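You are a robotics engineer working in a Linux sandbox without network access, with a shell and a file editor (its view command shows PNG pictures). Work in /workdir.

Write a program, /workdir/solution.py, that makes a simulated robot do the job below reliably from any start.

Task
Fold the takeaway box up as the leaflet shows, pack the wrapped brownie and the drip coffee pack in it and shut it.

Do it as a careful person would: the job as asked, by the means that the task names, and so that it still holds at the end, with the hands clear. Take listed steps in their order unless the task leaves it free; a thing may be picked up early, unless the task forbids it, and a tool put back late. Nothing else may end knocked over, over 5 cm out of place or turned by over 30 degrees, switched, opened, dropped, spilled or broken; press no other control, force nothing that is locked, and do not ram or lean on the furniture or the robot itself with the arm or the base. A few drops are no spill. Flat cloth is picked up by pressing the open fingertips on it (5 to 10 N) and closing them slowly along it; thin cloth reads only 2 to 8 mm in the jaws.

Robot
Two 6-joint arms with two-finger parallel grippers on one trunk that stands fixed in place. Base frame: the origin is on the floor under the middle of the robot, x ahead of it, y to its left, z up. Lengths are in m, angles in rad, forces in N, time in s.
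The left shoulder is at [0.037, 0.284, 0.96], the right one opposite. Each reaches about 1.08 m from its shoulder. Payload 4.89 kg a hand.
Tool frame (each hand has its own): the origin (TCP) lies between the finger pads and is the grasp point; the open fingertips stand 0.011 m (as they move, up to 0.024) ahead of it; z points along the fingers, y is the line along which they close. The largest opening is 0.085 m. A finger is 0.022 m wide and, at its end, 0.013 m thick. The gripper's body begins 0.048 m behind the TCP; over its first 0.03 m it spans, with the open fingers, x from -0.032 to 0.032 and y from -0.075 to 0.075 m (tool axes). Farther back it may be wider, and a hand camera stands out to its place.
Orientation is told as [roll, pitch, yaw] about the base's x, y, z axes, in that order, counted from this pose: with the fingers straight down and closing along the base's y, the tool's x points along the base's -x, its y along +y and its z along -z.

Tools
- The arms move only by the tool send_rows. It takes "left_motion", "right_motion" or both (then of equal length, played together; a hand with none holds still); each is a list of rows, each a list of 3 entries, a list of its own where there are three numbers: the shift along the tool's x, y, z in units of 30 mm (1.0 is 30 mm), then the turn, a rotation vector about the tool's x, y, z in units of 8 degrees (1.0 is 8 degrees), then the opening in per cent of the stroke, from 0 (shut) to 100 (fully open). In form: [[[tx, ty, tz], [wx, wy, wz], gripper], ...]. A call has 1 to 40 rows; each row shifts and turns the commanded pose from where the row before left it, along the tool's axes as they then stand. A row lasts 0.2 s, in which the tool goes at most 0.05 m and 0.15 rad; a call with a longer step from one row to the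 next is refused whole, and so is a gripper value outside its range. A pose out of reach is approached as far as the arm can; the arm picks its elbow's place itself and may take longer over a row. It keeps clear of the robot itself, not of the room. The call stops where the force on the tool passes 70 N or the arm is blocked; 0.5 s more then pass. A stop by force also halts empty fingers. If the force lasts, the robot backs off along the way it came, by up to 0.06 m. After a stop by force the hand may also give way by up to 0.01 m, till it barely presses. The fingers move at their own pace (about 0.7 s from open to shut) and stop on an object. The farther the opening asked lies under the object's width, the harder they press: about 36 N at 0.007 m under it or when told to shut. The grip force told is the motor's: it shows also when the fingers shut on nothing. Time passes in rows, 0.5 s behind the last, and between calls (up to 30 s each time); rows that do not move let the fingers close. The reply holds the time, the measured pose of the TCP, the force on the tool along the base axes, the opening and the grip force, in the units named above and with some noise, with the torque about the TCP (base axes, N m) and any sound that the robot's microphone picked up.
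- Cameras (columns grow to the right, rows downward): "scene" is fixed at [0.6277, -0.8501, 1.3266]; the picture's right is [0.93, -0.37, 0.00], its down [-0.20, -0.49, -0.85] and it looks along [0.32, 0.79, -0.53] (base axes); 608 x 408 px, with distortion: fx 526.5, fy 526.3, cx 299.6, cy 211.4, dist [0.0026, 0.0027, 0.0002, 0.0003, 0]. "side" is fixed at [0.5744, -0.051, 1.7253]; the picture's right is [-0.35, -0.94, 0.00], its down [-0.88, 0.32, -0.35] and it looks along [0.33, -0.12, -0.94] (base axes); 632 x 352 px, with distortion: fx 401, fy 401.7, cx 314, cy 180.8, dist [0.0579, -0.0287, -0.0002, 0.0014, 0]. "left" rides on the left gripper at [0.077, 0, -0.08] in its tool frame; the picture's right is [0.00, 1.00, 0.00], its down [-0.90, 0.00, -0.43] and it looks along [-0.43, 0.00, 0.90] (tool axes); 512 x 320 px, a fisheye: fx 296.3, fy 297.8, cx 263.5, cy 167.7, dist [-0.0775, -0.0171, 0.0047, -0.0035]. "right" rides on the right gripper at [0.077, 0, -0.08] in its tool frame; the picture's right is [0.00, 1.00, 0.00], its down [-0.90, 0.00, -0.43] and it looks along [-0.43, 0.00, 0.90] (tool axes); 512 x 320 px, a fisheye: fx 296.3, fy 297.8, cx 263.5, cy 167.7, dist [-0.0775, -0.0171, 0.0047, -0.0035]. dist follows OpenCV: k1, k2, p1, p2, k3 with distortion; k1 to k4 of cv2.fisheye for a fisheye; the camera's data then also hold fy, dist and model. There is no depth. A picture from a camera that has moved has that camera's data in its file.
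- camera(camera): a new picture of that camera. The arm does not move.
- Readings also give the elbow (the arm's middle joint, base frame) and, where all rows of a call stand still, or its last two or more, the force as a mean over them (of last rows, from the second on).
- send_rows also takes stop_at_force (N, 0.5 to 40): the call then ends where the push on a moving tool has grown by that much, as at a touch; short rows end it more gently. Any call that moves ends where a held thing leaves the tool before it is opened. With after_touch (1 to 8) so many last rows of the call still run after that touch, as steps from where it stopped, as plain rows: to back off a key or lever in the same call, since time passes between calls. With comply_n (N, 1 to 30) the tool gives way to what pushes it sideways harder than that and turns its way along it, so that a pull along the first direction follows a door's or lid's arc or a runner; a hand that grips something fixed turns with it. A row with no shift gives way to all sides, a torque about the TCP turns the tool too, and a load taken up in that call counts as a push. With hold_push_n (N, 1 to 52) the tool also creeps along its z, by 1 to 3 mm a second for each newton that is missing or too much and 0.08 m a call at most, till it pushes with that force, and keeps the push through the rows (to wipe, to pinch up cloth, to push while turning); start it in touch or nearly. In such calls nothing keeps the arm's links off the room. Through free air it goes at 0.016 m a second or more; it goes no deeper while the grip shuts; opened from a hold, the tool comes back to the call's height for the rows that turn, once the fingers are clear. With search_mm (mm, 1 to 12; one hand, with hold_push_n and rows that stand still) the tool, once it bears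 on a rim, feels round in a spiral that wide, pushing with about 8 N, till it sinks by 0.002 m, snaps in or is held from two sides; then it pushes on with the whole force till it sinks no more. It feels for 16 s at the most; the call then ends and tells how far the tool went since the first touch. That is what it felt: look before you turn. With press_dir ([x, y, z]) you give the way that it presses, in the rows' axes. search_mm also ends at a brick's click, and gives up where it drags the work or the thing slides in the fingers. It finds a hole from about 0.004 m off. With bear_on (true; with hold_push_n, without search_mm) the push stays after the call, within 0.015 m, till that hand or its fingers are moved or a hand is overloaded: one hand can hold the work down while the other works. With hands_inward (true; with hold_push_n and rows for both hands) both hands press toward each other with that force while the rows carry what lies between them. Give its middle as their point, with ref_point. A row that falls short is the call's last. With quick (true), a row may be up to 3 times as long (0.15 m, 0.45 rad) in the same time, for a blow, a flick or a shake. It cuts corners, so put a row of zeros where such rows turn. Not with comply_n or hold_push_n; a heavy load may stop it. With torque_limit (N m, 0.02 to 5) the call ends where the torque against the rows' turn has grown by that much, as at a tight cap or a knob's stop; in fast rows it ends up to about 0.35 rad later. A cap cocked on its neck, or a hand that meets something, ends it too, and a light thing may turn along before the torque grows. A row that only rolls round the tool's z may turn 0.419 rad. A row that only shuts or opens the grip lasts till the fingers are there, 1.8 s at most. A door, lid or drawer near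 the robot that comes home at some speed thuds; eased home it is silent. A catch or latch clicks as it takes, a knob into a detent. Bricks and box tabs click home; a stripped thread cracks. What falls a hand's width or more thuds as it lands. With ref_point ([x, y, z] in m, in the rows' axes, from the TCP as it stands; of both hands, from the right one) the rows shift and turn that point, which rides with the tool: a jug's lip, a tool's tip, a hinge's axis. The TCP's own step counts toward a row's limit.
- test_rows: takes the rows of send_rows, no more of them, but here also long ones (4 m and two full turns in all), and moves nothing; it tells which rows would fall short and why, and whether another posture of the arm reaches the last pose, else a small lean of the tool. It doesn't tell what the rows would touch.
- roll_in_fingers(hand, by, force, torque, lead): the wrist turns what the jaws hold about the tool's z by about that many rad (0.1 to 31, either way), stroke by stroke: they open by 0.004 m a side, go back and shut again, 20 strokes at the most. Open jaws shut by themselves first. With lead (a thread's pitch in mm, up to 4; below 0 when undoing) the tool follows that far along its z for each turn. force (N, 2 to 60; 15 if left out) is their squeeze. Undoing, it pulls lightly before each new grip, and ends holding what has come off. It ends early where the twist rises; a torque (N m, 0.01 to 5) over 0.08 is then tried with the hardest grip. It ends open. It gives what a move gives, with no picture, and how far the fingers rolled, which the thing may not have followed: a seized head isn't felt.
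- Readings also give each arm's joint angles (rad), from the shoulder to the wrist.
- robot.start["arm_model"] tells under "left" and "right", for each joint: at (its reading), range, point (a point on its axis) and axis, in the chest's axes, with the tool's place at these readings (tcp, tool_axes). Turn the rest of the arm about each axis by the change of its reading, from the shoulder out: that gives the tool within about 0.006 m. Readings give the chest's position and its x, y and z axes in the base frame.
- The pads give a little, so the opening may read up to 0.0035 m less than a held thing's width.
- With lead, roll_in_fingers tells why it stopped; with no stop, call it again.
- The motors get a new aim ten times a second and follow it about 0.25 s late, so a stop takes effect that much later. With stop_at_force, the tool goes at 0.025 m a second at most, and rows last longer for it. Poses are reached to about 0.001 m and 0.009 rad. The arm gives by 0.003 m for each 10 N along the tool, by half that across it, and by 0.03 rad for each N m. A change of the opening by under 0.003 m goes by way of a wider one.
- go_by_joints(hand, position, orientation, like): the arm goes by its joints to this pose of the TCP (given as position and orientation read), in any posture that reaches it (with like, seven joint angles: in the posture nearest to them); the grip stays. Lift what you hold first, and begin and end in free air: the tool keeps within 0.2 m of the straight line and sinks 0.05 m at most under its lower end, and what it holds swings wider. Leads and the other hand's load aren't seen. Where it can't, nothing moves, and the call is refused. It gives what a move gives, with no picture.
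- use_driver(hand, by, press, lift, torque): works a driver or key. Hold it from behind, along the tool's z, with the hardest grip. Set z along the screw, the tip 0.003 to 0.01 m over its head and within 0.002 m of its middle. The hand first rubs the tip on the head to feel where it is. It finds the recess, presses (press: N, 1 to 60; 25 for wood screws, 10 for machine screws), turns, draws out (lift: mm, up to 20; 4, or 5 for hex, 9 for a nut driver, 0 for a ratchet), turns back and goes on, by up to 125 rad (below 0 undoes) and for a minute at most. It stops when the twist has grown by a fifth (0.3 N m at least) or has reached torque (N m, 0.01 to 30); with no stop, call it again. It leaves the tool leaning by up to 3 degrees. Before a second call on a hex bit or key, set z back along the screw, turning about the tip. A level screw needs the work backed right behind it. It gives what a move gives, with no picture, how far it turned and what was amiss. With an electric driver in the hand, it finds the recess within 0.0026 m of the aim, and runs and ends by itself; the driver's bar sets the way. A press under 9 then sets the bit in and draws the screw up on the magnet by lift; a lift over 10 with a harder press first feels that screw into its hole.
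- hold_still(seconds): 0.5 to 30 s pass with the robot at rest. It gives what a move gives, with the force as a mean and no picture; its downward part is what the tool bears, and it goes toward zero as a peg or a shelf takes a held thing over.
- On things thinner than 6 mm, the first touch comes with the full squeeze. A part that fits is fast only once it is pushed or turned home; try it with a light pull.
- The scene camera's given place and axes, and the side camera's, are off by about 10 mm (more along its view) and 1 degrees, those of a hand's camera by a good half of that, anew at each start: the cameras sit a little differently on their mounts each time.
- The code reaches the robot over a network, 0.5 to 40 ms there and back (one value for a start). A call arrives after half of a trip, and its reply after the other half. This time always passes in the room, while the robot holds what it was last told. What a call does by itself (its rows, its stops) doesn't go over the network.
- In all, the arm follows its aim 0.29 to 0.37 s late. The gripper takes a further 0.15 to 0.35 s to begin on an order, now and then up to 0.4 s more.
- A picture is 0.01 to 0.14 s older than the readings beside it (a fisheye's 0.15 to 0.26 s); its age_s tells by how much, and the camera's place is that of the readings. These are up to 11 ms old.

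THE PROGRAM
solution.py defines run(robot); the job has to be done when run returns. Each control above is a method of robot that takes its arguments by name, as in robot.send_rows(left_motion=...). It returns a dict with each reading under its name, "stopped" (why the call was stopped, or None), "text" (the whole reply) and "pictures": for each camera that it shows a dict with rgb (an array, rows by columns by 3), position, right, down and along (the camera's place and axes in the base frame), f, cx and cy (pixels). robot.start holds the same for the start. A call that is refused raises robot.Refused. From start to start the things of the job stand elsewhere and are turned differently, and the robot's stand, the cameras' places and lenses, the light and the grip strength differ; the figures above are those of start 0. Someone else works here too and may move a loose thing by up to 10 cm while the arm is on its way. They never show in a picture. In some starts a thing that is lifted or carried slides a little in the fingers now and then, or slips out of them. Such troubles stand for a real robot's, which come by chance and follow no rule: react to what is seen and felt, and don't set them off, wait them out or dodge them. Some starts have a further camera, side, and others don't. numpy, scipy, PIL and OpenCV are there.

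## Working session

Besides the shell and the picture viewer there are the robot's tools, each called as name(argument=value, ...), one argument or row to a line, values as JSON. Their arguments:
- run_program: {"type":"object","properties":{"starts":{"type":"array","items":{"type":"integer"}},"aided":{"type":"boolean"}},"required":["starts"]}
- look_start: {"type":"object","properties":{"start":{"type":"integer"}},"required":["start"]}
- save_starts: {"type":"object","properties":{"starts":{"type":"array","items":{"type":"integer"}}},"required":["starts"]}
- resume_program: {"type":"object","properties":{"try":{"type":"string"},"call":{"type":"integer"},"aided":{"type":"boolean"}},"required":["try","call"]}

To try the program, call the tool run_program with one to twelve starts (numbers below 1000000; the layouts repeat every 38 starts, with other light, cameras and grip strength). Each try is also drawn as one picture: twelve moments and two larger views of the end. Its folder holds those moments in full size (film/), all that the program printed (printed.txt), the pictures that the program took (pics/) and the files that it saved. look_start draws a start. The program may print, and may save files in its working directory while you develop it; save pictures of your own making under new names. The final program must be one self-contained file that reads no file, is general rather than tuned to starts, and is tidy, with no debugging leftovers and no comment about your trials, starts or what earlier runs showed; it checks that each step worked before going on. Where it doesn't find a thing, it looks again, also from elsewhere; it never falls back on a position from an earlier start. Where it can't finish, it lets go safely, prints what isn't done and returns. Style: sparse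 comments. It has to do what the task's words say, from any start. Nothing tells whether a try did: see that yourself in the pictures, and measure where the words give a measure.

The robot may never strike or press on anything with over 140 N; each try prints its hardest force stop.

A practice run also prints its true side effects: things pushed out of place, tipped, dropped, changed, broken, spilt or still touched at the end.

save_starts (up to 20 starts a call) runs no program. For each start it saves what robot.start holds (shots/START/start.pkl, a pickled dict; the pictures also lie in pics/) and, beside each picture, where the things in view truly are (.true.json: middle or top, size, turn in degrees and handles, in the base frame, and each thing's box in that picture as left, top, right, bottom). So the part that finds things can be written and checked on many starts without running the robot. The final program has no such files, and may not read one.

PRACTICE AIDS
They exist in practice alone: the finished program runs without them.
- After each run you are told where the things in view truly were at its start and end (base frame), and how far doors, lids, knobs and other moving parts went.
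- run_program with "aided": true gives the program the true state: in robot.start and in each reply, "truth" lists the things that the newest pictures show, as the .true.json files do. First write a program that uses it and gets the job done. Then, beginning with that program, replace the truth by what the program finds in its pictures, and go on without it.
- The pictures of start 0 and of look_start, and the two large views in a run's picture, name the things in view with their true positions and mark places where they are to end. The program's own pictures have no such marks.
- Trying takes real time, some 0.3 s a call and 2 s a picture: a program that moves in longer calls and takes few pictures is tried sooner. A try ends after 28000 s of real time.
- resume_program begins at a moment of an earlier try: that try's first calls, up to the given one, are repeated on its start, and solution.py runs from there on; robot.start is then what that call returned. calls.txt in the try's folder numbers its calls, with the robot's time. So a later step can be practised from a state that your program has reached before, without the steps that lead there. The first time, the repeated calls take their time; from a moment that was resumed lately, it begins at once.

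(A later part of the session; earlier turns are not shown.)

```bash
cd /workdir; ls; cat mk.sh; wc -l dev/*.py; cat dev/lib1.py
```

```text
__pycache__
dev
mk.sh
pics
runs
shots
solution.py
start0
tools.py
v
#!/bin/bash
(cat dev/lib1.py dev/plan.py dev/job.py; python3 -c "import sys; print('STEPS =', sys.argv[1:])" "$@") > solution.py
python3 -m py_compile solution.py
   12 dev/chk.py
   27 dev/e1.py
   20 dev/e10.py
   20 dev/e11.py
   18 dev/e12.py
   17 dev/e13.py
   15 dev/e14.py
   11 dev/e15.py
   26 dev/e16.py
   17 dev/e17.py
   21 dev/e18.py
   11 dev/e19.py
   21 dev/e2.py
   16 dev/e20.py
    7 dev/e21.py
   13 dev/e22.py
   12 dev/e23.py
    7 dev/e24.py
   26 dev/e3.py
   22 dev/e4.py
   36 dev/e5.py
   28 dev/e6.py
   19 dev/e7.py
   19 dev/e8.py
   20 dev/e9.py
  219 dev/job.py
   83 dev/lib0.py
  130 dev/lib1.py
  102 dev/model.py
  168 dev/plan.py
 1163 total
import numpy as np, cv2
from scipy.spatial.transform import Rotation as Rot
np.set_printoptions(precision=1, suppress=True, linewidth=200)
R0 = np.diag([-1.0, 1.0, -1.0])
L, Rt = 'left', 'right'
def rx(d): return Rot.from_euler('x', d, degrees=True).as_matrix()
def ry(d): return Rot.from_euler('y', d, degrees=True).as_matrix()
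def rz(d): return Rot.from_euler('z', d, degrees=True).as_matrix()
def A(*v): return np.array(v, float)
def unit(v): v = np.asarray(v, float); return v / np.linalg.norm(v)
def sin(d): return np.sin(np.radians(d))
def cos(d): return np.cos(np.radians(d))
def frame(z, y):
    z = unit(z); y = np.asarray(y, float); y = unit(y - z * (y @ z))
    return np.column_stack([np.cross(y, z), y, z])
def lean(back=0, left=0, spin=0): return ry(back) @ rx(-left) @ rz(spin) @ R0
def tipz(op): return np.interp(op, [0, 20.6, 42.9, 64, 85], [23.9, 24.0, 22.0, 17.9, 10.9])
def at(p, R, op=0, x=0, y=0, up=0): return (np.asarray(p, float) - R @ A(x, y, tipz(op) - up), R, op)
def lowest(R, op):
    h, t = op / 2, tipz(op)
    P = A(*[(a * x, b * y, z) for a in (1, -1) for b in (1, -1) for x, y, z in ((11, h + 6.35, t), (9, h + 13, t - 4))])
    return (P @ R[2]).min()
def blend(a, b, t):
    return (a[0] + (b[0] - a[0]) * t, a[1] @ Rot.from_rotvec(t * Rot.from_matrix(a[1].T @ b[1]).as_rotvec()).as_matrix(), a[2] + (b[2] - a[2]) * t)
def shift(w, du=0, dv=0, dz=0): return (w[0] + A(du, dv, dz), w[1], w[2])
def other(rep): return [l for l in rep['text'].split('\n') if not l.startswith(('left_', 'right_', 'chest', 'clock', 'left joints', 'right joints'))]
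SHORT = {'front wall': 'F', 'back wall': 'B', 'lid': 'lid', 'tuck flap': 'flap'}
for _s, _n in (('left', 'L'), ('right', 'R')):
    SHORT.update({f'{_s} front ear': 'eF' + _n, f'{_s} back ear': 'eB' + _n, f'{_s} outer wall': 'o' + _n, f'{_s} wall top': 't' + _n, f'{_s} inner wall': 'i' + _n, f'{_s} lid wing': 'w' + _n})

class Bot:
    """Poses are (TCP in mm, rotation, opening in mm) in the box's frame."""
    def __init__(s, robot):
        s.carrying = False; s.seen = {L: 0, Rt: 0}; s.r = robot; s.last = robot.start; s.truth = {}; s.note(s.last)
        s.O = A(750, -40, 748); s.Q = np.eye(3)
        s.cmd = {h: s.world(h) for h in (L, Rt)}
        s.op = {h: s.last[h + '_opening'] * 1000 for h in (L, Rt)}
        for h in s.op:
            if s.op[h] < 4 or s.last[h + '_grasp_force'] > 10: s.op[h] = 0
    def note(s, rep):
        if 'left_position' in rep: s.last = rep
        s.fresh = set()
        for t in (rep.get('truth') or []):
            n = t['name'].replace('takeaway box ', ''); n = SHORT.get(n, n); s.truth[n] = t; s.fresh.add(n)
    def locate(s):
        t = s.truth['takeaway box']; s.O = A(t['centre'][0] * 1e3, t['centre'][1] * 1e3, s.O[2]); s.Q = rz(t['yaw'] + 90)
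    def world(s, h): return np.array(s.last[h + '_position']) * 1e3, Rot.from_euler('xyz', s.last[h + '_orientation']).as_matrix() @ R0
    def pose(s, h):
        p, R = s.world(h); return s.Q.T @ (p - s.O), s.Q.T @ R, s.op[h]
    def aim(s, h):
        p, R = s.cmd[h]; return s.Q.T @ (p - s.O), s.Q.T @ R, s.op[h]
    def force(s, h): return s.Q.T @ np.array(s.last[h + '_wrist_force'])
    def move(s, left=None, right=None, step=35, turn=0.13, wait=0, **kw):
        paths = {h: p for h, p in ((L, left), (Rt, right)) if p is not None}
        n = max(len(p) for p in paths.values()); s.goal = {**getattr(s, 'goal', {}), **{h: p[-1] for h, p in paths.items()}}
        rows = {h: [] for h in paths}; poses = {h: [] for h in paths}
        cur = dict(s.cmd); index = []
        for i in range(n + wait):
            goal = {}; k = 1
            for h, p in paths.items():
                P, R, op = p[min(i, len(p) - 1)]
                P, R = s.O + s.Q @ P, s.Q @ R
                rv = Rot.from_matrix(cur[h][1].T @ R).as_rotvec()
                goal[h] = (P, R, rv, op)
                k = max(k, int(np.ceil(np.linalg.norm(P - cur[h][0]) / step - 1e-6)), int(np.ceil(np.linalg.norm(rv) / turn - 1e-6)))
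            index += [i] * k
            for h, (P, R, rv, op) in goal.items():
                p0, Rc = cur[h]; d = (P - p0) / k
                for j in range(k):
                    rows[h].append([(Rc.T @ d / 30).tolist(), (rv / k / np.radians(8)).tolist(), float(np.clip(op / 0.85, 0, 100))])
                    Rc = Rc @ Rot.from_rotvec(rv / k).as_matrix()
                    poses[h].append((p0 + d * (j + 1), Rc))
                cur[h] = (P, R)
        m = len(next(iter(rows.values())))
        for a in range(0, m, 40):
            rep = s.r.send_rows(**{h + '_motion': rows[h][a:a + 40] for h in rows}, **kw)
            s.note(rep); b = min(a + 40, m) - 1
            short = [l for l in other(rep) if 'short by' in l]
            if short: print('SHORT', short[0][:200])
            for h in rows:
                s.cmd[h] = poses[h][b]; s.op[h] = rows[h][b][2] * 0.85
                if rep['stopped'] or short or 'hold_push_n' in kw or 'comply_n' in kw: s.cmd[h] = s.world(h); s.seen[h] = 0
                elif np.linalg.norm(s.force(h)) < 2.2:
                    s.seen[h] = min(s.seen[h] + 1, 3); s.cmd[h] = blend((*s.cmd[h], 0), (*s.world(h), 0), 1 / s.seen[h])[:2]
            for l in other(rep):
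                if 'sound' in l.lower() or 'click' in l.lower(): print('   >', l[:150])
            if rep['stopped'] and 'held thing' in rep['stopped'] and not s.carrying:
                import re
                row = a + int(re.search(r'row (\d+)', rep['stopped']).group(1)) - 1
                print('   (false loss)', rep['stopped'][:34])
                return s.move(**{h: p[min(index[row], len(p) - 1):] for h, p in paths.items()}, step=step, turn=turn, wait=wait, **kw)
            if rep['stopped']:
                ('stop_at_force' in kw or print('STOPPED', rep['stopped'])); break
        return rep
    def go(s, h, *path, **kw): return s.move(**{h: list(path)}, **kw)
    def settle(s, *hands): s.move(**{h: [s.goal[h]] for h in hands})
    def touch(s, h, d, force=3, step=3):
        rep = s.go(h, shift(s.aim(h), *d), step=step, stop_at_force=force)
        return bool(rep['stopped'])
    def press(s, h, want=30):
        s.touch(h, (0, 0, -16))
        z = s.pose(h)[0][2] + lowest(*s.pose(h)[1:])
        for i in range(3):
            miss = want - s.force(h)[2]
            if abs(miss) < 0.2 * want: break
            s.go(h, shift(s.aim(h), dz=-miss / 3.6), step=4, wait=1)
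        return z
    def bear(s, h, want=30):
        s.touch(h, (0, 0, -16))
        z = s.pose(h)[0][2] + lowest(*s.pose(h)[1:])
        w = s.aim(h)
        kw = dict(hold_push_n=want, bear_on=True, press_dir=(w[1].T @ A(0, 0, -1)).tolist())
        s.go(h, w, wait=7, **kw)
        for i in range(3):
            f = s.force(h)
            if np.hypot(*f[:2]) < 3: break
            s.go(h, shift(s.aim(h), *(f[:2] / 2.8)), wait=2, **kw)
        return z
    def release(s, h, up=12):
        s.go(h, shift(s.aim(h), dz=up + 20), step=10, wait=1); s.cmd[h] = s.world(h); s.seen[h] = 1
    def cam(s, name):
        rep = s.r.camera(camera=name); s.note(rep)
        return rep['pictures'][name]
    def ang(s, *names):
        return ' '.join(f"{n}={t['now']:.0f}" for n, t in s.truth.items() if 'now' in t and n in s.fresh and (n in names or not names and abs(t['now']) >= .5))
    def brief(s, tag, h=Rt, *names):
        t = s.truth.get('takeaway box', {})
        c = s.Q.T @ (A(*t['centre']) * 1e3 - s.O)
        I = lambda v: '(' + ','.join(str(int(x)) for x in np.round(v)) + ')'
        print(tag, f"e{I(s.pose(h)[0]-s.aim(h)[0])} F{I(s.force(h))} H{s.force(L if h == Rt else Rt)[2]:.0f}", s.ang(*names), I(c[:2]), '%.0f' % (t['yaw'] + 90), t['tilt'] or '')
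```

```bash
cd /workdir; cat dev/plan.py
```

```text
def lid_frame(B, lid):
    o = A(44 + 58 * cos(B), 0, 1.5 + 58 * sin(B)); a = B + lid
    return o, A(cos(a), 0, sin(a)), A(-sin(a), 0, cos(a))
V = A(0, 1, 0)
def back_push(B, lid, press=0, side=20, up=0, v=-94):
    o, r, n = lid_frame(B, lid)
    R = rz(-18) @ lean(0, -side, 0)
    return at(o + (77 + (v + 78) * 0.327 - press) * r + v * V - 1.5 * n, R, 0, x=11, y=0 if up else -6.35, up=up)
def back_pinch(B, absolute, op, sink=0):
    o, r, n = lid_frame(B, absolute - B)
    R = frame(-r + V, n)
    return (o + 62 * r - 50 * V - 24 * R[:, 2] - A(0, 0, sink), R, op)
HOLD_BACK = at((-24, -20, 12), lean(-30, 0, 0), 85, x=11)
U = A(1, 0, 0); Z = A(0, 0, 1)
TIPS = A(*[(a * x, b * y, z) for a in (1, -1) for b in (1, -1) for x, y, z in ((11, 6.35, 0), (9, 13, -4))])
def rest_on(p, n, R):
    """Shut fingertip over the point p of a face with outer normal n."""
    return at(p - n * (TIPS @ R.T @ n).min(), R)
def front_edge(a, press=0, tilt=0, up=0, v=-50):
    r, n = A(-cos(a), 0, sin(a)), A(-sin(a), 0, -cos(a))
    return at(A(-44, v, 1.5) + (58.3 - press) * r + 1.5 * n, lean(-tilt), x=-11, up=up)
def front_face(a, v=-50):
    r, n = A(-cos(a), 0, sin(a)), A(-sin(a), 0, -cos(a))
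    R = lean(-np.interp(a, (40, 60, 100, 150), (45, 45, 35, 20)), -np.interp(a, (60, 120), (0, 18)))
    return rest_on(A(-44, v, 1.5) + np.interp(a, (40, 90, 150), (50, 42, 44)) * r + 1.5 * n, n, R)
HOLD_FRONT = at((36, 44, 12), lean(4), 85, x=-11)
def ear_push(k, s, W, E, gap=0):
    """k: +1 back wall, -1 front wall; s: +1 left, -1 right."""
    h, n = A(k * cos(W), 0, sin(W)), A(-k * sin(W), 0, cos(W))
    d, m = cos(E) * s * V + sin(E) * n, sin(E) * s * V - cos(E) * n
    return rest_on(A(44 * k, 85 * s, 1.5) + 18 * h + 30 * d + (1.5 + gap) * m, m, lean(k * (90 - W) * 0.5 * max(0, 1 - E / 75), 44 * s))
def hold_far(s): return at((0, -70 * s, 12), lean(0), 85)
def side_frame(s, o, t, i):
    d = lambda a: A(0, s * cos(a), sin(a))
    return A(0, 88 * s, 1.5) + 58.3 * d(o) + 6.7 * d(o + t), d(o + t + i), d(o + t + i - 90)
def side_edge(s, a, press=0):
    p, r, n = side_frame(s, 0, 0, a)
    return at(p + (59 - press) * r + 1.5 * n, lean(), y=-6.35 * s)
FINGER = A(*[(a * x, y, z) for a in (1, -1) for x, y, z in ((11, 0, 0), (11, 6.35, 0), (9, 13, -4))]) - A(0, 3, 0)
def side_face(s, o, t, i, r, tilt, op):
    p, d, n = side_frame(s, o, t, i); R = lean(0, s * tilt)
    p = p + r * d + 1.5 * n
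    return at(p - n * (FINGER * A(1, -s, 1) @ R.T @ n).min(), R, op, y=-s * (op / 2 + 3))
def side_grip(s, op, outer, z, tilt):
    return at((0, s * outer, z), lean(0, s * tilt), op, y=s * op / 2)
def side_edge_x(s, a, press=0, u=0, end=59):
    p, r, n = side_frame(s, 0, 0, a)
    return at(p + u * U + (end - press) * r + 1.5 * n, lean(0, 0, -90 * s), x=-11)
def cage(s, o, r, op, tilt):
    p = A(0, 88 * s, 1.5) + r * A(0, s * cos(o), sin(o)) + 1.5 * A(0, s * sin(o), -cos(o))
    return at(p, lean(0, s * tilt), op, y=s * op / 2)
def ear_push(k, s, W, E, gap=0):
    """k: +1 back wall, -1 front wall; s: +1 left, -1 right."""
    h, n = A(k * cos(W), 0, sin(W)), A(-k * sin(W), 0, cos(W))
    d, m = cos(E) * s * V + sin(E) * n, sin(E) * s * V - cos(E) * n
    R = lean(-k * np.interp(E, (60, 130), (0, 12)), s * np.interp(E, (0, 60, 130), (52, 40, 15)))
    return rest_on(A(44 * k, 85 * s, 1.5) + 26 * h + 28 * d + (1.5 + gap) * m, m, R)
def ear_push(k, s, W, E, gap=0):
    """k: +1 back wall, -1 front wall; s: +1 left, -1 right."""
    h, n = A(k * cos(W), 0, sin(W)), A(-k * sin(W), 0, cos(W))
    d, m = cos(E) * s * V + sin(E) * n, sin(E) * s * V - cos(E) * n
    R = lean(-k * np.interp(E, (60, 130), (0, 12)), s * np.interp(E, (-20, 20, 60, 130), (60, 50, 42, 24)))
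    return rest_on(A(44 * k, 85 * s, 1.5) + np.interp(E, (-20, 60), (30, 24)) * h + np.interp(E, (-20, 20), (33, 28)) * d + (1.5 + gap) * m, m, R)
HOLD_FRONT = at((36, 70, 12), lean(0), 85, x=-11)
HOLD_BACK = at((-33, -20, 12), lean(-30, 0, 0), 85, x=11)
def wing_back(s, B, lid, gap=0):
    o, r, n = lid_frame(B, lid)
    return rest_on(o + 45 * r + s * 92 * V - (1.5 + gap) * n, -n, rz(18 * s) @ lean(0, 55 * s))
def back_face(s, B, gap=0):
    r, n = A(cos(B), 0, sin(B)), A(sin(B), 0, -cos(B))
    return rest_on(A(44, 70 * s, 1.5) + 34 * r + (1.5 + gap) * n, n, rz(-20 * s) @ lean(0, 66 * s))
def back_pinch(B, absolute, op, sink=0, s=-1):
    o, r, n = lid_frame(B, absolute - B)
    R = frame(-r - s * V, -s * n)
    return (o + 62 * r + 50 * s * V - 24 * R[:, 2] - A(0, 0, sink), R, op)
def hold_far(s, op=85): return at((0, -80 * s, 12), lean(0), op)
def front_face(a, v=-50, s=-1):
    r, n = A(-cos(a), 0, sin(a)), A(-sin(a), 0, -cos(a))
    R = lean(-np.interp(a, (40, 60, 100, 150), (45, 45, 35, 20)), s * np.interp(a, (60, 120), (0, 18)))
    return rest_on(A(-44, 50 * s, 1.5) + np.interp(a, (40, 90, 150), (50, 42, 44)) * r + 1.5 * n, n, R)
def back_push(B, lid, press=0, side=20, up=0, v=94, s=-1):
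    o, r, n = lid_frame(B, lid)
    R = rz(18 * s) @ lean(0, side * s, 0)
    return at(o + (77 - (v - 78) * 0.327 - press) * r + s * v * V - 1.5 * n, R, 0, x=11, y=0 if up else 6.35 * s, up=up)
def on_floor(w, z): return shift(w, dz=z - w[0][2] - lowest(*w[1:]))
def ear_push(k, s, E, gap=0, W=90):
    """k: +1 back wall, -1 front wall; s: +1 left, -1 right."""
    h, n = A(k * cos(W), 0, sin(W)), A(-k * sin(W), 0, cos(W))
    d, m = cos(E) * s * V + sin(E) * n, sin(E) * s * V - cos(E) * n
    R = rz(-k * s * np.interp(E, (0, 60), (14, 0))) @ lean(-k * np.interp(E, (60, 130), (0, 14)), s * np.interp(E, (0, 60, 130), (50, 42, 24)))
    w = rest_on(A(44 * k, 85 * s, 1.5) + 10 * h + np.interp(E, (0, 90), (31, 29)) * d + (1.5 + gap) * m, m, R)
    return on_floor(w, 6)
def ear_push(k, s, E, W=90):
    """k: +1 back wall, -1 front wall; s: +1 left, -1 right."""
    h, n = A(k * cos(W), 0, sin(W)), A(-k * sin(W), 0, cos(W))
    d, m = cos(E) * s * V + sin(E) * n, sin(E) * s * V - cos(E) * n
    R = rz(-k * s * np.interp(E, (-25, 0, 60), (4, 14, 0))) @ lean(-k * np.interp(E, (60, 130), (0, 6)), s * np.interp(E, (0, 60, 130), (52, 44, 28)))
    w = rest_on(A(44 * k, 85 * s, 1.5) + 10 * h + np.interp(E, (0, 90), (30, 27)) * d + 1.5 * m, m, R)
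    return on_floor(w, 6)
def ear_start(k, s): return on_floor(at((96 * k, 107 * s, 0), lean(0, 52 * s)), 6)
def side_tip_x(s, o, i, r):
    p, d, n = side_frame(s, o, 0, i)
    return at(p + r * d + 1.5 * n, lean(0, 0, -90 * s), x=-11)
def ear_push(k, s, E, W=90):
    """k: +1 back wall, -1 front wall; s: +1 left, -1 right."""
    if E < -12:
        end = lambda E: 40 * A(-k * sin(E), s * cos(E), 0)
        return shift(ear_push(k, s, -12), *(end(E) - end(-12)))
    h, n = A(k * cos(W), 0, sin(W)), A(-k * sin(W), 0, cos(W))
    d, m = cos(E) * s * V + sin(E) * n, sin(E) * s * V - cos(E) * n
    R = rz(-k * s * np.interp(E, (0, 60), (14, 0))) @ lean(-k * np.interp(E, (60, 130), (0, 6)), s * np.interp(E, (0, 60, 130), (50, 44, 28)))
    w = rest_on(A(44 * k, 85 * s, 1.5) + 10 * h + np.interp(E, (0, 90), (30, 27)) * d + 1.5 * m, m, R)
    return on_floor(w, np.interp(E, (50, 110), (6, 13)))
def ear_push(k, s, E, W=90):
    """k: +1 back wall, -1 front wall; s: +1 left, -1 right."""
    h, n = A(k * cos(W), 0, sin(W)), A(-k * sin(W), 0, cos(W))
    e = max(E, -4); end = lambda E: 40 * A(-k * sin(E), s * cos(E), 0)
    d, m = cos(e) * s * V + sin(e) * n, sin(e) * s * V - cos(e) * n
    R = rz(-k * s * np.interp(E, (-30, 0, 60), (4, 12, 0))) @ lean(-k * np.interp(E, (60, 130), (0, 6)), s * np.interp(E, (-20, 0, 60, 130), (53, 51, 44, 28)))
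    w = rest_on(A(44 * k, 85 * s, 1.5) + 10 * h + np.interp(E, (0, 90), (30, 27)) * d + 1.5 * m + end(E) - end(e), m, R)
    return on_floor(w, np.interp(E, (-50, -5, 30, 60, 100, 120, 150), (10, 5.5, 8, 13, 19, 19, 13)))
def side_flat(s, o, i, lap=14):
    p, d, n = side_frame(s, o, 0, i)
    p = p + 59 * d + 1.5 * n + A(0, s * lap * np.tan(np.radians(max(o + i - 90, 0))), -lap)
    return at(p, lean(0, 0, -90 * s), x=-11)
def way(a): return A(cos(a), 0, sin(a))
HINGE = A(43, 0, 59.8)
def flap_pinch(s, a, f, op):
    d = way(a + f); R = frame(-(cos(30) * s * V + sin(30) * d), -s * way(a + f + 90))
    return (HINGE + 84.5 * way(a) + 24 * d + 48 * s * V - 24 * R[:, 2], R, op)
def wing_push(s, a, w, op, reach=35):
    r, n = way(a), way(a + 90)
    R = frame(-(cos(30) * s * V + sin(30) * r), -s * n)
    m = s * sin(w) * V - cos(w) * n
    p = HINGE + 50 * r + s * (77 + reach * cos(w)) * V + reach * sin(w) * n + 1.5 * m
    F = (FINGER * A(1, -s, 1)) @ R.T
    p = p - m * (F @ m).min()
    if op is None: op = (p - HINGE) @ n - 3 + 2
    return at(p, R, op, y=-s * (op / 2 + 3))
def wall_grip(s, op=0, u=-18, tilt=15):
    w = at((u, 89.5 * s, 20), lean(-tilt), max(op, 9.7), y=s * 9.7 / 2); return (w[0], w[1], op)
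def wall_grip(s, op=0, u=-8, tilt=12):
    w = at((u, 84.7 * s, 23), lean(-tilt), 9.7); return (w[0], w[1], op)
def wing_pinch(s, a, w, op):
    r, n = way(a), way(a + 90); d = s * cos(w) * V + sin(w) * n
    R = frame(-(cos(30) * d + sin(30) * r), sin(w) * V - s * cos(w) * n)
    return (HINGE + 46 * r + 77 * s * V + 20 * d - 24 * R[:, 2], R, op)
def wall_press(s): return at((0, 89.5 * s, 61.3), lean(0, 25 * s, -90 * s), 0, x=-2.7)
def flap_push(s, a, f, op, reach=30):
    R = lean(0, 0, -90 * s); m = way(a + f - 90); k = -np.sign(R[0, 1])
    p = HINGE + 84.5 * way(a) + reach * way(a + f) + 1.5 * m + 5 * s * V
    if op == 0: return rest_on(p, m, R)
    return at(p - m * ((FINGER * A(1, k, 1)) @ R.T @ m).min(), R, op, y=k * (op / 2 + 3))
def lid_push(s, a, op, reach):
    R = lean(0, 0, -90 * s); k = np.sign(R[0, 1])
    return at(HINGE + reach * way(a) + 1.5 * way(a - 90) + 5 * s * V, R, op, y=k * op / 2)
def item_grip(c, e, length, tilt, op, flip=1):
    R = frame(e * sin(tilt) - Z * cos(tilt), flip * np.cross(Z, e))
    return on_floor(at(c - e * (length / 2 - 22), R, 47), 2)[:2] + (op,)
def item_place(s, op, flip=1, z=43): return at((0, 14 * s, z), frame(-Z, flip * np.cross(Z, -s * V)), 47)[:2] + (op,)
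def flap_push(s, a, f, op, reach=30):
    R = lean(0, 0 if op else 25 * s, -90 * s); m = way(a + f - 90); k = -np.sign(R[0, 1])
    p = HINGE + 84.5 * way(a) + reach * way(a + f) + 1.5 * m + 5 * s * V
    if op == 0: return rest_on(p, m, R)
    return at(p - m * ((FINGER * A(1, k, 1)) @ R.T @ m).min(), R, op, y=k * (op / 2 + 3))
def item_grip(c, e, length, tilt, op, flip=1):
    R = frame(e * sin(tilt) - Z * cos(tilt), flip * np.cross(Z, e))
    return on_floor(at(c - e * (length / 2 - 22), R, 47), 2)[:2] + (op,)
```

```bash
cd /workdir; cat dev/job.py
```

```text
SIDE = {1: L, -1: Rt}; SN = {1: 'L', -1: 'R'}
def down(w): return (w[1].T @ A(0, 0, -1)).tolist()
def back_off(w, d): return shift(w, *(-d * w[1][:, 2]))
def drag(b):
    hold = shift(HOLD_BACK, du=4, dv=20)
    b.move(left=[shift(hold, dz=100), hold]); b.settle(L)
    b.bear(L, 20); w = b.aim(L)
    b.go(L, shift(w, du=700 - b.O[0]), step=6, hold_push_n=20, press_dir=down(w)); b.brief('drag', L)
    b.release(L); b.locate()
def dwell(b, t=8): b.note(b.r.hold_still(seconds=t))
def offset(b, h, w): return b.aim(h)[0] - w[0]
def bite(b, h, P, d, want=9):
    for p in (1, 3.5, 6, 8.5, 11):
        b.go(h, P(0, p), step=3); f = -b.force(h) @ d
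        if f > want: break
    print('   bite', p, round(f, 1))
    return p
def raise_back(b):
    sc = shift(back_push(0, 0, -9, v=97), dz=8)
    b.move(left=[shift(HOLD_BACK, dz=5), HOLD_BACK], right=[shift(sc, dz=100), sc]); b.settle(L, Rt)
    b.bear(L, 40); b.locate()
    b.touch(Rt, (0, 0, -16)); dz = b.aim(Rt)[0][2] - back_push(0, 0)[0][2]
    P = lambda a, q=None: shift(back_push(0, a, p if q is None else q, v=97), dz=dz + 0.3)
    p = bite(b, Rt, P, -U)
    b.go(Rt, *[P(a) for a in (2, 5, 10, 15, 20, 25, 30, 35, 40, 45, 50)], step=8); b.brief('bite1')
    Q = lambda B, l, p=0: back_push(B, l, p, 35, 12, 95)
    b.go(Rt, P(40), P(30), shift(P(25), du=14), Q(0, 20, -12))
    b.go(Rt, Q(0, 20, 4), step=4)
    b.go(Rt, *[Q(B, l, 3) for B, l in ((3, 28), (10, 35), (20, 42), (30, 48), (40, 53), (50, 58), (65, 65))], step=8); b.brief('bite2')
    b.go(Rt, Q(50, 55), Q(35, 40), shift(Q(30, 30), 15, -40, 15))
    w = back_pinch(22, 62, 85)
    b.go(Rt, shift(b.aim(Rt), dv=-30, dz=30), back_off(w, 70)); b.settle(Rt); b.cam('scene'); b.brief('off')
    b.go(Rt, w, step=15)
    b.go(Rt, back_pinch(22, 62, 0), wait=4); print(b.last['right_opening'], b.last['right_grasp_force'])
    b.go(Rt, *[back_pinch(B, a, 0, 1) for B, a in ((40, 70), (60, 80), (90, 88), (105, 85), (120, 80), (138, 75), (148, 72))], step=10)
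    b.go(Rt, *[back_pinch(B, a, 0, 1) for B, a in ((156, 72), (162, 72), (168, 72))], step=5); dwell(b); b.brief('max')
    b.go(Rt, *[back_pinch(B, a, 0, 1) for B, a in ((150, 68), (135, 66), (120, 62), (100, 58), (75, 48))], step=10); b.brief('back')
    w = back_pinch(75, 48, 70)
    b.go(Rt, w, wait=3); b.go(Rt, shift(w, -10, -90, 10)); b.cam('scene'); b.brief('off')
def raise_front(b):
    b.release(L, 20)
    sc = shift(front_edge(0, -9), dz=8)
    b.move(left=[shift(HOLD_FRONT, du=-30, dz=20), shift(HOLD_FRONT, du=-20), HOLD_FRONT], right=[shift(b.aim(Rt), du=-120, dz=30), shift(sc, dz=60, dv=-40), sc]); b.settle(L, Rt)
    b.bear(L, 40); b.locate(); b.brief('held')
    b.touch(Rt, (0, 0, -14)); dz = b.aim(Rt)[0][2] - front_edge(0)[0][2]
    P = lambda a, q=None: shift(front_edge(a, p if q is None else q), dz=dz + 0.3)
    p = bite(b, Rt, P, U, 7)
    b.go(Rt, *[P(a) for a in (3, 8, 15, 25, 33, 40)], step=8); b.brief('40', Rt, 'F')
    b.go(Rt, P(30), shift(P(20), du=-12), front_edge(15, -10, 20, 7))
    b.go(Rt, front_edge(15, 3, 20, 7), front_edge(22, 3, 28, 7), front_edge(30, 2, 36, 7), front_edge(38, 2, 45, 7), step=5)
    b.go(Rt, *[front_face(a) for a in (45, 60, 75, 90, 105, 120, 135, 150)], step=10)
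    b.go(Rt, front_face(160), front_face(170), step=5); dwell(b); b.brief('max')
    b.go(Rt, *[front_face(a) for a in (160, 140, 120, 100, 80, 70)], step=10); b.brief('off')
def hold(b, h, w, *via):
    b.go(h, *via, shift(w, dz=8), w); b.settle(h); b.bear(h, 35); b.locate()
def ears(b, s):
    h, S = SIDE[s], SN[s]
    for k, n in ((-1, 'F'), (1, 'B')):
        e = 'e' + n + S
        P = lambda E: ear_push(k, s, E, np.interp(E, (100, 160), (90, 87)))
        w = shift(ear_push(k, s, -50), du=9 * k)
        b.go(h, shift(w, 0, 50 * s, 40), shift(w, dv=35 * s, dz=6)); b.go(h, w)
        for seg in ((-50, -38, -25), (-12, 0), (15, 30), (45, 60), (75, 88), (105,), (120, 135, 150, 154)):
            b.go(h, *[P(E) for E in seg], step=8); print(seg[-1], b.ang(n, e), end='; ')
        dwell(b)
        b.go(h, *[P(E) for E in (135, 110, 90, 75)], shift(P(75), dv=55 * s, dz=30), step=12); b.brief('off', h, 'F', 'B', 'eF' + S, 'eB' + S)
def right_ears(b):
    b.go(Rt, shift(b.aim(Rt), -20, -70, 20)); b.release(L)
    hold(b, L, hold_far(-1)); b.cam('side'); ears(b, -1)
def left_ears(b):
    b.go(Rt, shift(b.aim(Rt), dv=-30, dz=60)); b.release(L); b.go(L, shift(b.aim(L), dz=70))
    b.move(left=[shift(hold_far(-1), dv=150, dz=90)], right=[shift(hold_far(1), dz=80)]); b.brief('swap')
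    hold(b, Rt, hold_far(1)); b.cam('side'); ears(b, 1)
def nudge(b, s):
    h = SIDE[s]; N = ('F', 'B', 'lid', 'eFL', 'eFR', 'eBL', 'eBR')
    w = front_face(60, s=s)
    b.go(h, shift(w, -10, 110 * s, 30), shift(w, du=-10), w, front_face(74, s=s))
    b.go(h, front_face(84, s=s), front_face(97, s=s), step=3, stop_at_force=4)
    b.go(h, front_face(75, s=s), step=6)
    Q = lambda B, l, p=0: back_push(B, l, p, 35, 16, 97, s)
    b.go(h, shift(w, -10, 110 * s, 60), shift(Q(78, -45, -20), dv=70 * s), Q(78, -45, -20))
    b.go(h, Q(78, -45), Q(92, -45), Q(92, -25), step=6)
    b.go(h, Q(88, -45, -10), shift(Q(88, -45, -15), dv=70 * s), step=12); b.brief('off', h, *N)
def run(robot):
    b = Bot(robot); b.locate()
    for f in STEPS:
        print('--', f, b.last['clock'])
        if eval(f) is False: break

def side(b, s):
    h, S = SIDE[s], SN[s]; N = ('o' + S, 't' + S, 'i' + S)
    sc = shift(side_edge_x(s, 0, -9), dz=10)
    b.go(h, shift(sc, -20, 20 * s, 120), shift(sc, dz=40)); b.go(h, sc); b.settle(h)
    b.touch(h, (0, 0, -16)); dz = b.aim(h)[0][2] - side_edge_x(s, 0)[0][2]
    P = lambda o, i, q: shift(side_tip_x(s, o, i, 59 - q), dz=dz + 0.7)
    p = bite(b, h, lambda a, q: P(0, 0, q), -s * V, 10)
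    b.go(h, *[P(0, a, np.interp(a, (25, 60), (p, 3))) for a in (3, 8, 15, 25, 33, 40, 48, 54)], step=8); b.brief('bite', h, *N)
    F = lambda o, i: side_flat(s, o, i)
    b.go(h, P(0, 40, 1), P(0, 25, -4), shift(F(0, 16), dv=10 * s)); b.brief('rest', h, *N)
    for seg in (((0, 16), (2, 22), (8, 28), (18, 34)), ((30, 40), (48, 42)), ((60, 42), (75, 40), (92, 38))):
        b.go(h, *[F(*k) for k in seg], step=8); b.brief(str(seg[-1]), h, *N)
    dwell(b)
    b.go(h, F(70, 30), F(50, 20), shift(F(45, 15), dv=25 * s))
    w = side_face(s, 40, 0, 10, 8, 66, 0)
    b.go(h, shift(w, dv=70 * s, dz=50), shift(w, dv=30 * s, dz=-5)); b.cam('side'); b.brief('off', h, *N)
    for seg in (((40, 0, 15, 8, 66, 0), (52, 0, 20, 8, 66, 0), (62, 0, 20, 8, 60, 0)), ((72, 0, 20, 8, 52, 0), (82, 0, 20, 8, 44, 0), (88, 1, 22, 8, 38, 0)),
                ((88, 1, 22, 8, 38, 48), (88, 1, 22, 8, 38, 48)), ((90, 35, 28, 8, 36, 48), (90, 65, 30, 9, 30, 48)),
                ((90, 95, 32, 10, 20, 48), (90, 108, 36, 11, 16, 48)), None, ((90, 88, 48, 20, 16, 48), (90, 80, 58, 32, 14, 48))):
        if seg is None: dwell(b, 5); continue
        b.go(h, *[side_face(s, *k) for k in seg], step=6)
        if seg[-1][1] > 70: b.brief(str(seg[-1][:4]), h, *N)
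    for op, z, l in ((38, 25, 7), (28, 19, 3), (18, 17, 0), (0, 17, 0)):
        w = side_grip(s, max(op, 9.7), 90.5 if op else 89.5, z, l)
        b.go(h, (w[0], w[1], op), step=5, wait=3); b.brief(f"op {b.last[h + '_opening']}", h, *N)
def lock(b, s):
    h, S = SIDE[s], SN[s]; N = ('o' + S, 't' + S, 'i' + S, 'F', 'B')
    for i in range(12):
        rep = b.go(h, shift(b.aim(h), dz=-4), step=2); z = b.pose(h)[0][2] - 24
        if 'click' in rep['text'] or i % 3 == 2: b.brief(f"down {z:.0f} {b.last[h + '_opening']}", h, *N)
        if 'click' in rep['text'] or b.force(h)[2] > 50 or z < 7: break
    ok = 'click' in rep['text']
    w = b.pose(h); b.go(h, w, step=5); b.go(h, (w[0], w[1], 30), wait=3)
    b.go(h, shift(b.aim(h), dz=70)); b.cam('side'); b.brief('off', h, *N); return ok
def grip_wall(b, s, push=12):
    h = SIDE[s]; w = side_grip(s, 9.7, 89.5, 14, 0); o = lambda w, op: (w[0], w[1], op)
    b.go(h, o(shift(w, dz=70), 30)); b.go(h, o(w, 30), step=12); b.go(h, o(w, 0), wait=4); w = b.aim(h)
    b.go(h, w, wait=3, hold_push_n=push, bear_on=True, press_dir=down(w)); b.brief('grip', h); print(b.last[h + '_opening'])
def swap(b):
    b.release(Rt); b.go(Rt, shift(b.aim(Rt), dz=60)); b.go(Rt, shift(b.aim(Rt), dv=-130, dz=20))
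    grip_wall(b, 1); b.locate()
def park(b):
    b.go(Rt, shift(b.aim(Rt), dv=-80, dz=60)); b.cam('scene'); b.cam('right'); b.brief('end')
def grip_wall(b, s, push=12):
    h = SIDE[s]
    b.go(h, back_off(wall_grip(s, 30), 70)); b.go(h, wall_grip(s, 30), step=12); b.go(h, wall_grip(s), wait=4); w = b.aim(h)
    b.go(h, w, wait=3, hold_push_n=push, bear_on=True, press_dir=down(w)); b.brief('grip', h, 'lid'); print(b.last[h + '_opening'])
def let_wall(b, s):
    h = SIDE[s]; b.go(h, shift(b.aim(h), dz=0.5)); b.cmd[h] = b.world(h); w = b.aim(h); print('let', b.force(h), b.pose(h)[0] - wall_grip(s)[0])
    b.go(h, (w[0], w[1], 30), wait=3); print('let', b.force(h), b.pose(h)[0] - wall_grip(s)[0]); b.go(h, back_off(wall_grip(s, 30), 75))
def flap(b, s):
    h = SIDE[s]; P = lambda f, op=0, a=47: flap_pinch(s, a, f, op); N = ('lid', 'flap')
    b.go(h, shift(back_off(P(0, 70), 60), -30, 0, 50), back_off(P(0, 70), 50)); b.go(h, P(0, 70), step=12); b.go(h, P(0), wait=4); b.brief(f"in {b.last[h + '_opening']}", h, *N)
    b.go(h, *[P(f) for f in range(10, 101, 10)], step=10); dwell(b, 5); b.brief('max', h, *N)
    b.go(h, P(85), P(70), P(55, 0, 42)); b.go(h, P(55, 45, 42), wait=3); b.go(h, back_off(P(55, 45, 42), 85)); b.cam('scene'); b.brief('off', h, *N)
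def wing(b, s):
    h = SIDE[s]; P = lambda w, op=45, a=47: wing_push(s, a, w, op); N = ('lid', 'flap', 'w' + SN[s])
    b.go(h, shift(back_off(P(-25), 60), dz=20), back_off(P(-25), 40)); b.go(h, P(-25), step=12)
    for seg in ((0, 15, 30, 45), (60, 75, 90), (105, 120)):
        b.go(h, *[P(w) for w in seg], step=8); b.brief(str(seg[-1]), h, *N)
    b.go(h, P(135, None), P(147, None), P(158, None), step=5, wait=3); dwell(b); b.brief(f"max {b.last[h + '_opening']} {b.last[h + '_grasp_force']}", h, *N)
    b.go(h, P(158, None, 36), step=5)
    b.go(h, P(135, 45, 42), P(110, 45, 44), P(80, 45, 44), back_off(P(80, 45, 44), 50), step=8); b.cam('scene'); b.brief('off', h, *N)
def swap2(b):
    let_wall(b, 1); b.go(L, shift(b.aim(L), dv=130, dz=20)); b.locate()
    b.go(Rt, shift(b.aim(Rt), -40, -20, 70)); grip_wall(b, -1); b.locate()
def regrip(b):
    h = L; w = b.pose(h); b.go(h, w); b.go(h, (w[0], w[1], 30), wait=3); b.go(h, shift(b.aim(h), dz=60)); b.go(Rt, shift(b.aim(Rt), dv=-90, dz=20)); grip_wall(b, 1); b.locate()
def wing(b, s):
    h = SIDE[s]; N = ('lid', 'flap', 'w' + SN[s])
    G = lambda w, op=0: wing_pinch(s, 44, w, op); P = lambda w, op=45, a=44: wing_push(s, a, w, op)
    b.go(h, shift(back_off(G(0, 55), 70), dz=30), back_off(G(0, 55), 50)); b.go(h, G(0, 55), step=12); b.go(h, G(0), wait=4); b.brief(f"in {b.last[h + '_opening']}", h, *N)
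    b.go(h, *[G(w) for w in range(10, 101, 10)], step=10); dwell(b, 4); b.brief('max', h, *N)
    b.go(h, G(85), G(70), G(56)); b.go(h, G(56, 36), wait=3); b.go(h, back_off(G(56, 36), 45), shift(back_off(G(30, 45), 50), dv=15 * s), back_off(P(30), 30)); b.brief('off', h, *N)
    for seg in ((35, 50, 62, 75, 90), (105, 120)):
        b.go(h, *[P(w) for w in seg], step=8); b.brief(str(seg[-1]), h, *N)
    b.go(h, P(135, None), P(147, None), P(158, None), step=5, wait=3); dwell(b); b.brief(f"max {b.last[h + '_opening']} {b.last[h + '_grasp_force']}", h, *N)
    b.go(h, P(158, None, 34), step=5)
    b.go(h, P(135, 45, 40), P(110, 45, 42), P(80, 45, 42), back_off(P(80, 45, 42), 50), step=8); b.cam('scene'); b.brief('off', h, *N)
def item(b, n):
    t = b.truth[n]; c = b.Q.T @ (A(*t['centre']) * 1e3 - b.O); e = b.Q.T @ A(cos(t['yaw']), sin(t['yaw']), 0); return c, e, t
def show(b):
    for n in ('drip coffee pack', 'wrapped brownie'):
        c, e, t = item(b, n); print('  ', n[:7], c.round(), round(np.degrees(np.arctan2(e[1], e[0]))), t['tilt'], n in b.fresh)
def pack(b, s, n, tilt):
    h = SIDE[s]; b.cam('side'); b.locate(); c, e, t = item(b, n); length, width = t['size'][0] * 1e3, t['size'][1] * 1e3
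    if e @ (c - b.Q.T @ (A(60, 420 * s, 0) - b.O)) < 0: e = -e
    G = lambda op: item_grip(c, e, length, tilt, op, 1)
    p = b.aim(h)
    b.go(h, shift(p, dz=max(0, 200 - p[0][2])), shift(G(75), dz=170), shift(G(75), dz=30)); b.settle(h)
    b.go(h, G(75), step=6, stop_at_force=5); b.go(h, G(width - 5), wait=5); print('grip', b.last[h + '_opening'], b.last[h + '_grasp_force'])
    b.carrying = True; P = lambda op, z=43: item_place(s, op, 1, z)
    b.go(h, shift(G(width - 5), dz=60), shift(G(width - 5), dz=130), shift(P(width - 5, 150), dv=110 * s), P(width - 5, 140), P(width - 5, 75), step=25); b.settle(h); b.cam(h); show(b)
    b.go(h, P(width - 5, 38), step=4, stop_at_force=2.5); b.brief(f'down {b.pose(h)[0][2] - 21.3:.1f}', h, 'lid'); show(b)
    b.carrying = False; w = b.aim(h); b.go(h, (w[0], w[1], width + 7), wait=5); b.brief('open', h, 'lid'); show(b)
    b.go(h, shift(b.aim(h), dz=30), step=6); b.go(h, shift(b.aim(h), dz=90)); b.cam(h); b.brief('out', h, 'lid'); show(b)
    b.go(h, shift(b.aim(h), dv=180 * s))
def shut(b, s):
    h, g = SIDE[s], SIDE[-s]; N = ('lid', 'flap', 'wL', 'wR'); b.cam('side'); b.locate()
    w = wall_press(-s); b.go(g, shift(w, dv=-50 * s, dz=80), shift(w, dz=8)); b.settle(g); b.bear(g, 30); b.brief('held', g, *N); b.locate()
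    P = lambda a, f, op: flap_push(s, a, f, op)
    w = shift(P(30, 50, 0), du=6)
    b.go(h, shift(w, dv=120 * s, dz=40), shift(w, dv=20 * s, dz=40), w)
    b.go(h, *[P(a, f, 0) for a, f in ((37, 56), (50, 58), (65, 60), (80, 62), (95, 64), (110, 66))], step=10); dwell(b, 4); b.brief('110', h, *N)
    b.go(h, P(95, 60, 0), P(80, 56, 0), shift(P(75, 56, 0), dz=12)); b.go(h, shift(P(75, 56, 56), dz=12), wait=3); b.cam('scene'); b.brief('rest', h, *N)
    for seg in (((82, 58), (96, 68), (110, 80)), ((118, 90), (125, 100)), ((135, 112),), ((143, 114),), ((150, 113),), ((155, 109),)):
        b.go(h, *[P(a, f, 56) for a, f in seg], step=6); b.brief(str(seg[-1]), h, *N)
    b.go(h, lid_push(s, 161, 85, 32), step=3, wait=2); b.brief('open', h, *N)
    for a in (168, 174, 180, 186, 192):
        b.go(h, lid_push(s, a, 85, 32), step=3); b.brief(str(a), h, *N)
    dwell(b); b.go(h, shift(b.aim(h), dz=20), step=4); b.brief('up', h, *N); b.go(h, shift(b.aim(h), dz=60), shift(b.aim(h), dv=150 * s, dz=100))
    b.release(g); b.go(g, shift(b.aim(g), dv=-80 * s, dz=60)); b.cam('scene'); b.brief('end', h, *N); dwell(b, 10); b.brief('end', h, *N); show(b)
def probe(b, s, n, tilt):
    h = SIDE[s]; b.cam('side'); b.locate(); c, e, t = item(b, n); print(t)
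    if e @ (c - b.Q.T @ (A(60, 420 * s, 0) - b.O)) < 0: e = -e
    G = lambda op: item_grip(c, e, t['size'][0] * 1e3, tilt, op, 1)
    p = b.aim(h)
    b.go(h, shift(p, dz=max(0, 200 - p[0][2])), shift(G(75), dz=170), shift(G(75), dz=30)); b.settle(h)
    b.go(h, G(75), step=6, stop_at_force=5)
    for op in (52, 48, 44, 40, 36, 0):
        b.go(h, G(op), wait=5); print(op, b.last[h + '_opening'], b.last[h + '_grasp_force'], b.force(h), item(b, n)[0])
    b.go(h, G(75), wait=5); b.go(h, shift(G(75), dz=150))
def depth(b):
    h = Rt
    for op in (48, 55):
        b.locate(); b.go(h, item_place(-1, op, 1, 170), item_place(-1, op, 1, 70)); b.settle(h); b.cam('scene')
        for z in (55, 50, 45, 40, 35, 30, 25):
            b.go(h, item_place(-1, op, 1, z), step=3); t = b.truth['takeaway box']; print(op, z, b.force(h).round(), b.Q.T @ (A(*t['centre']) * 1e3 - b.O), t['tilt'], b.ang('F', 'B', 'lid'))
            if b.force(h)[2] > 5: break
        b.go(h, (*b.aim(h)[:2], 20), wait=4); b.go(h, item_place(-1, 20, 1, 170))
```

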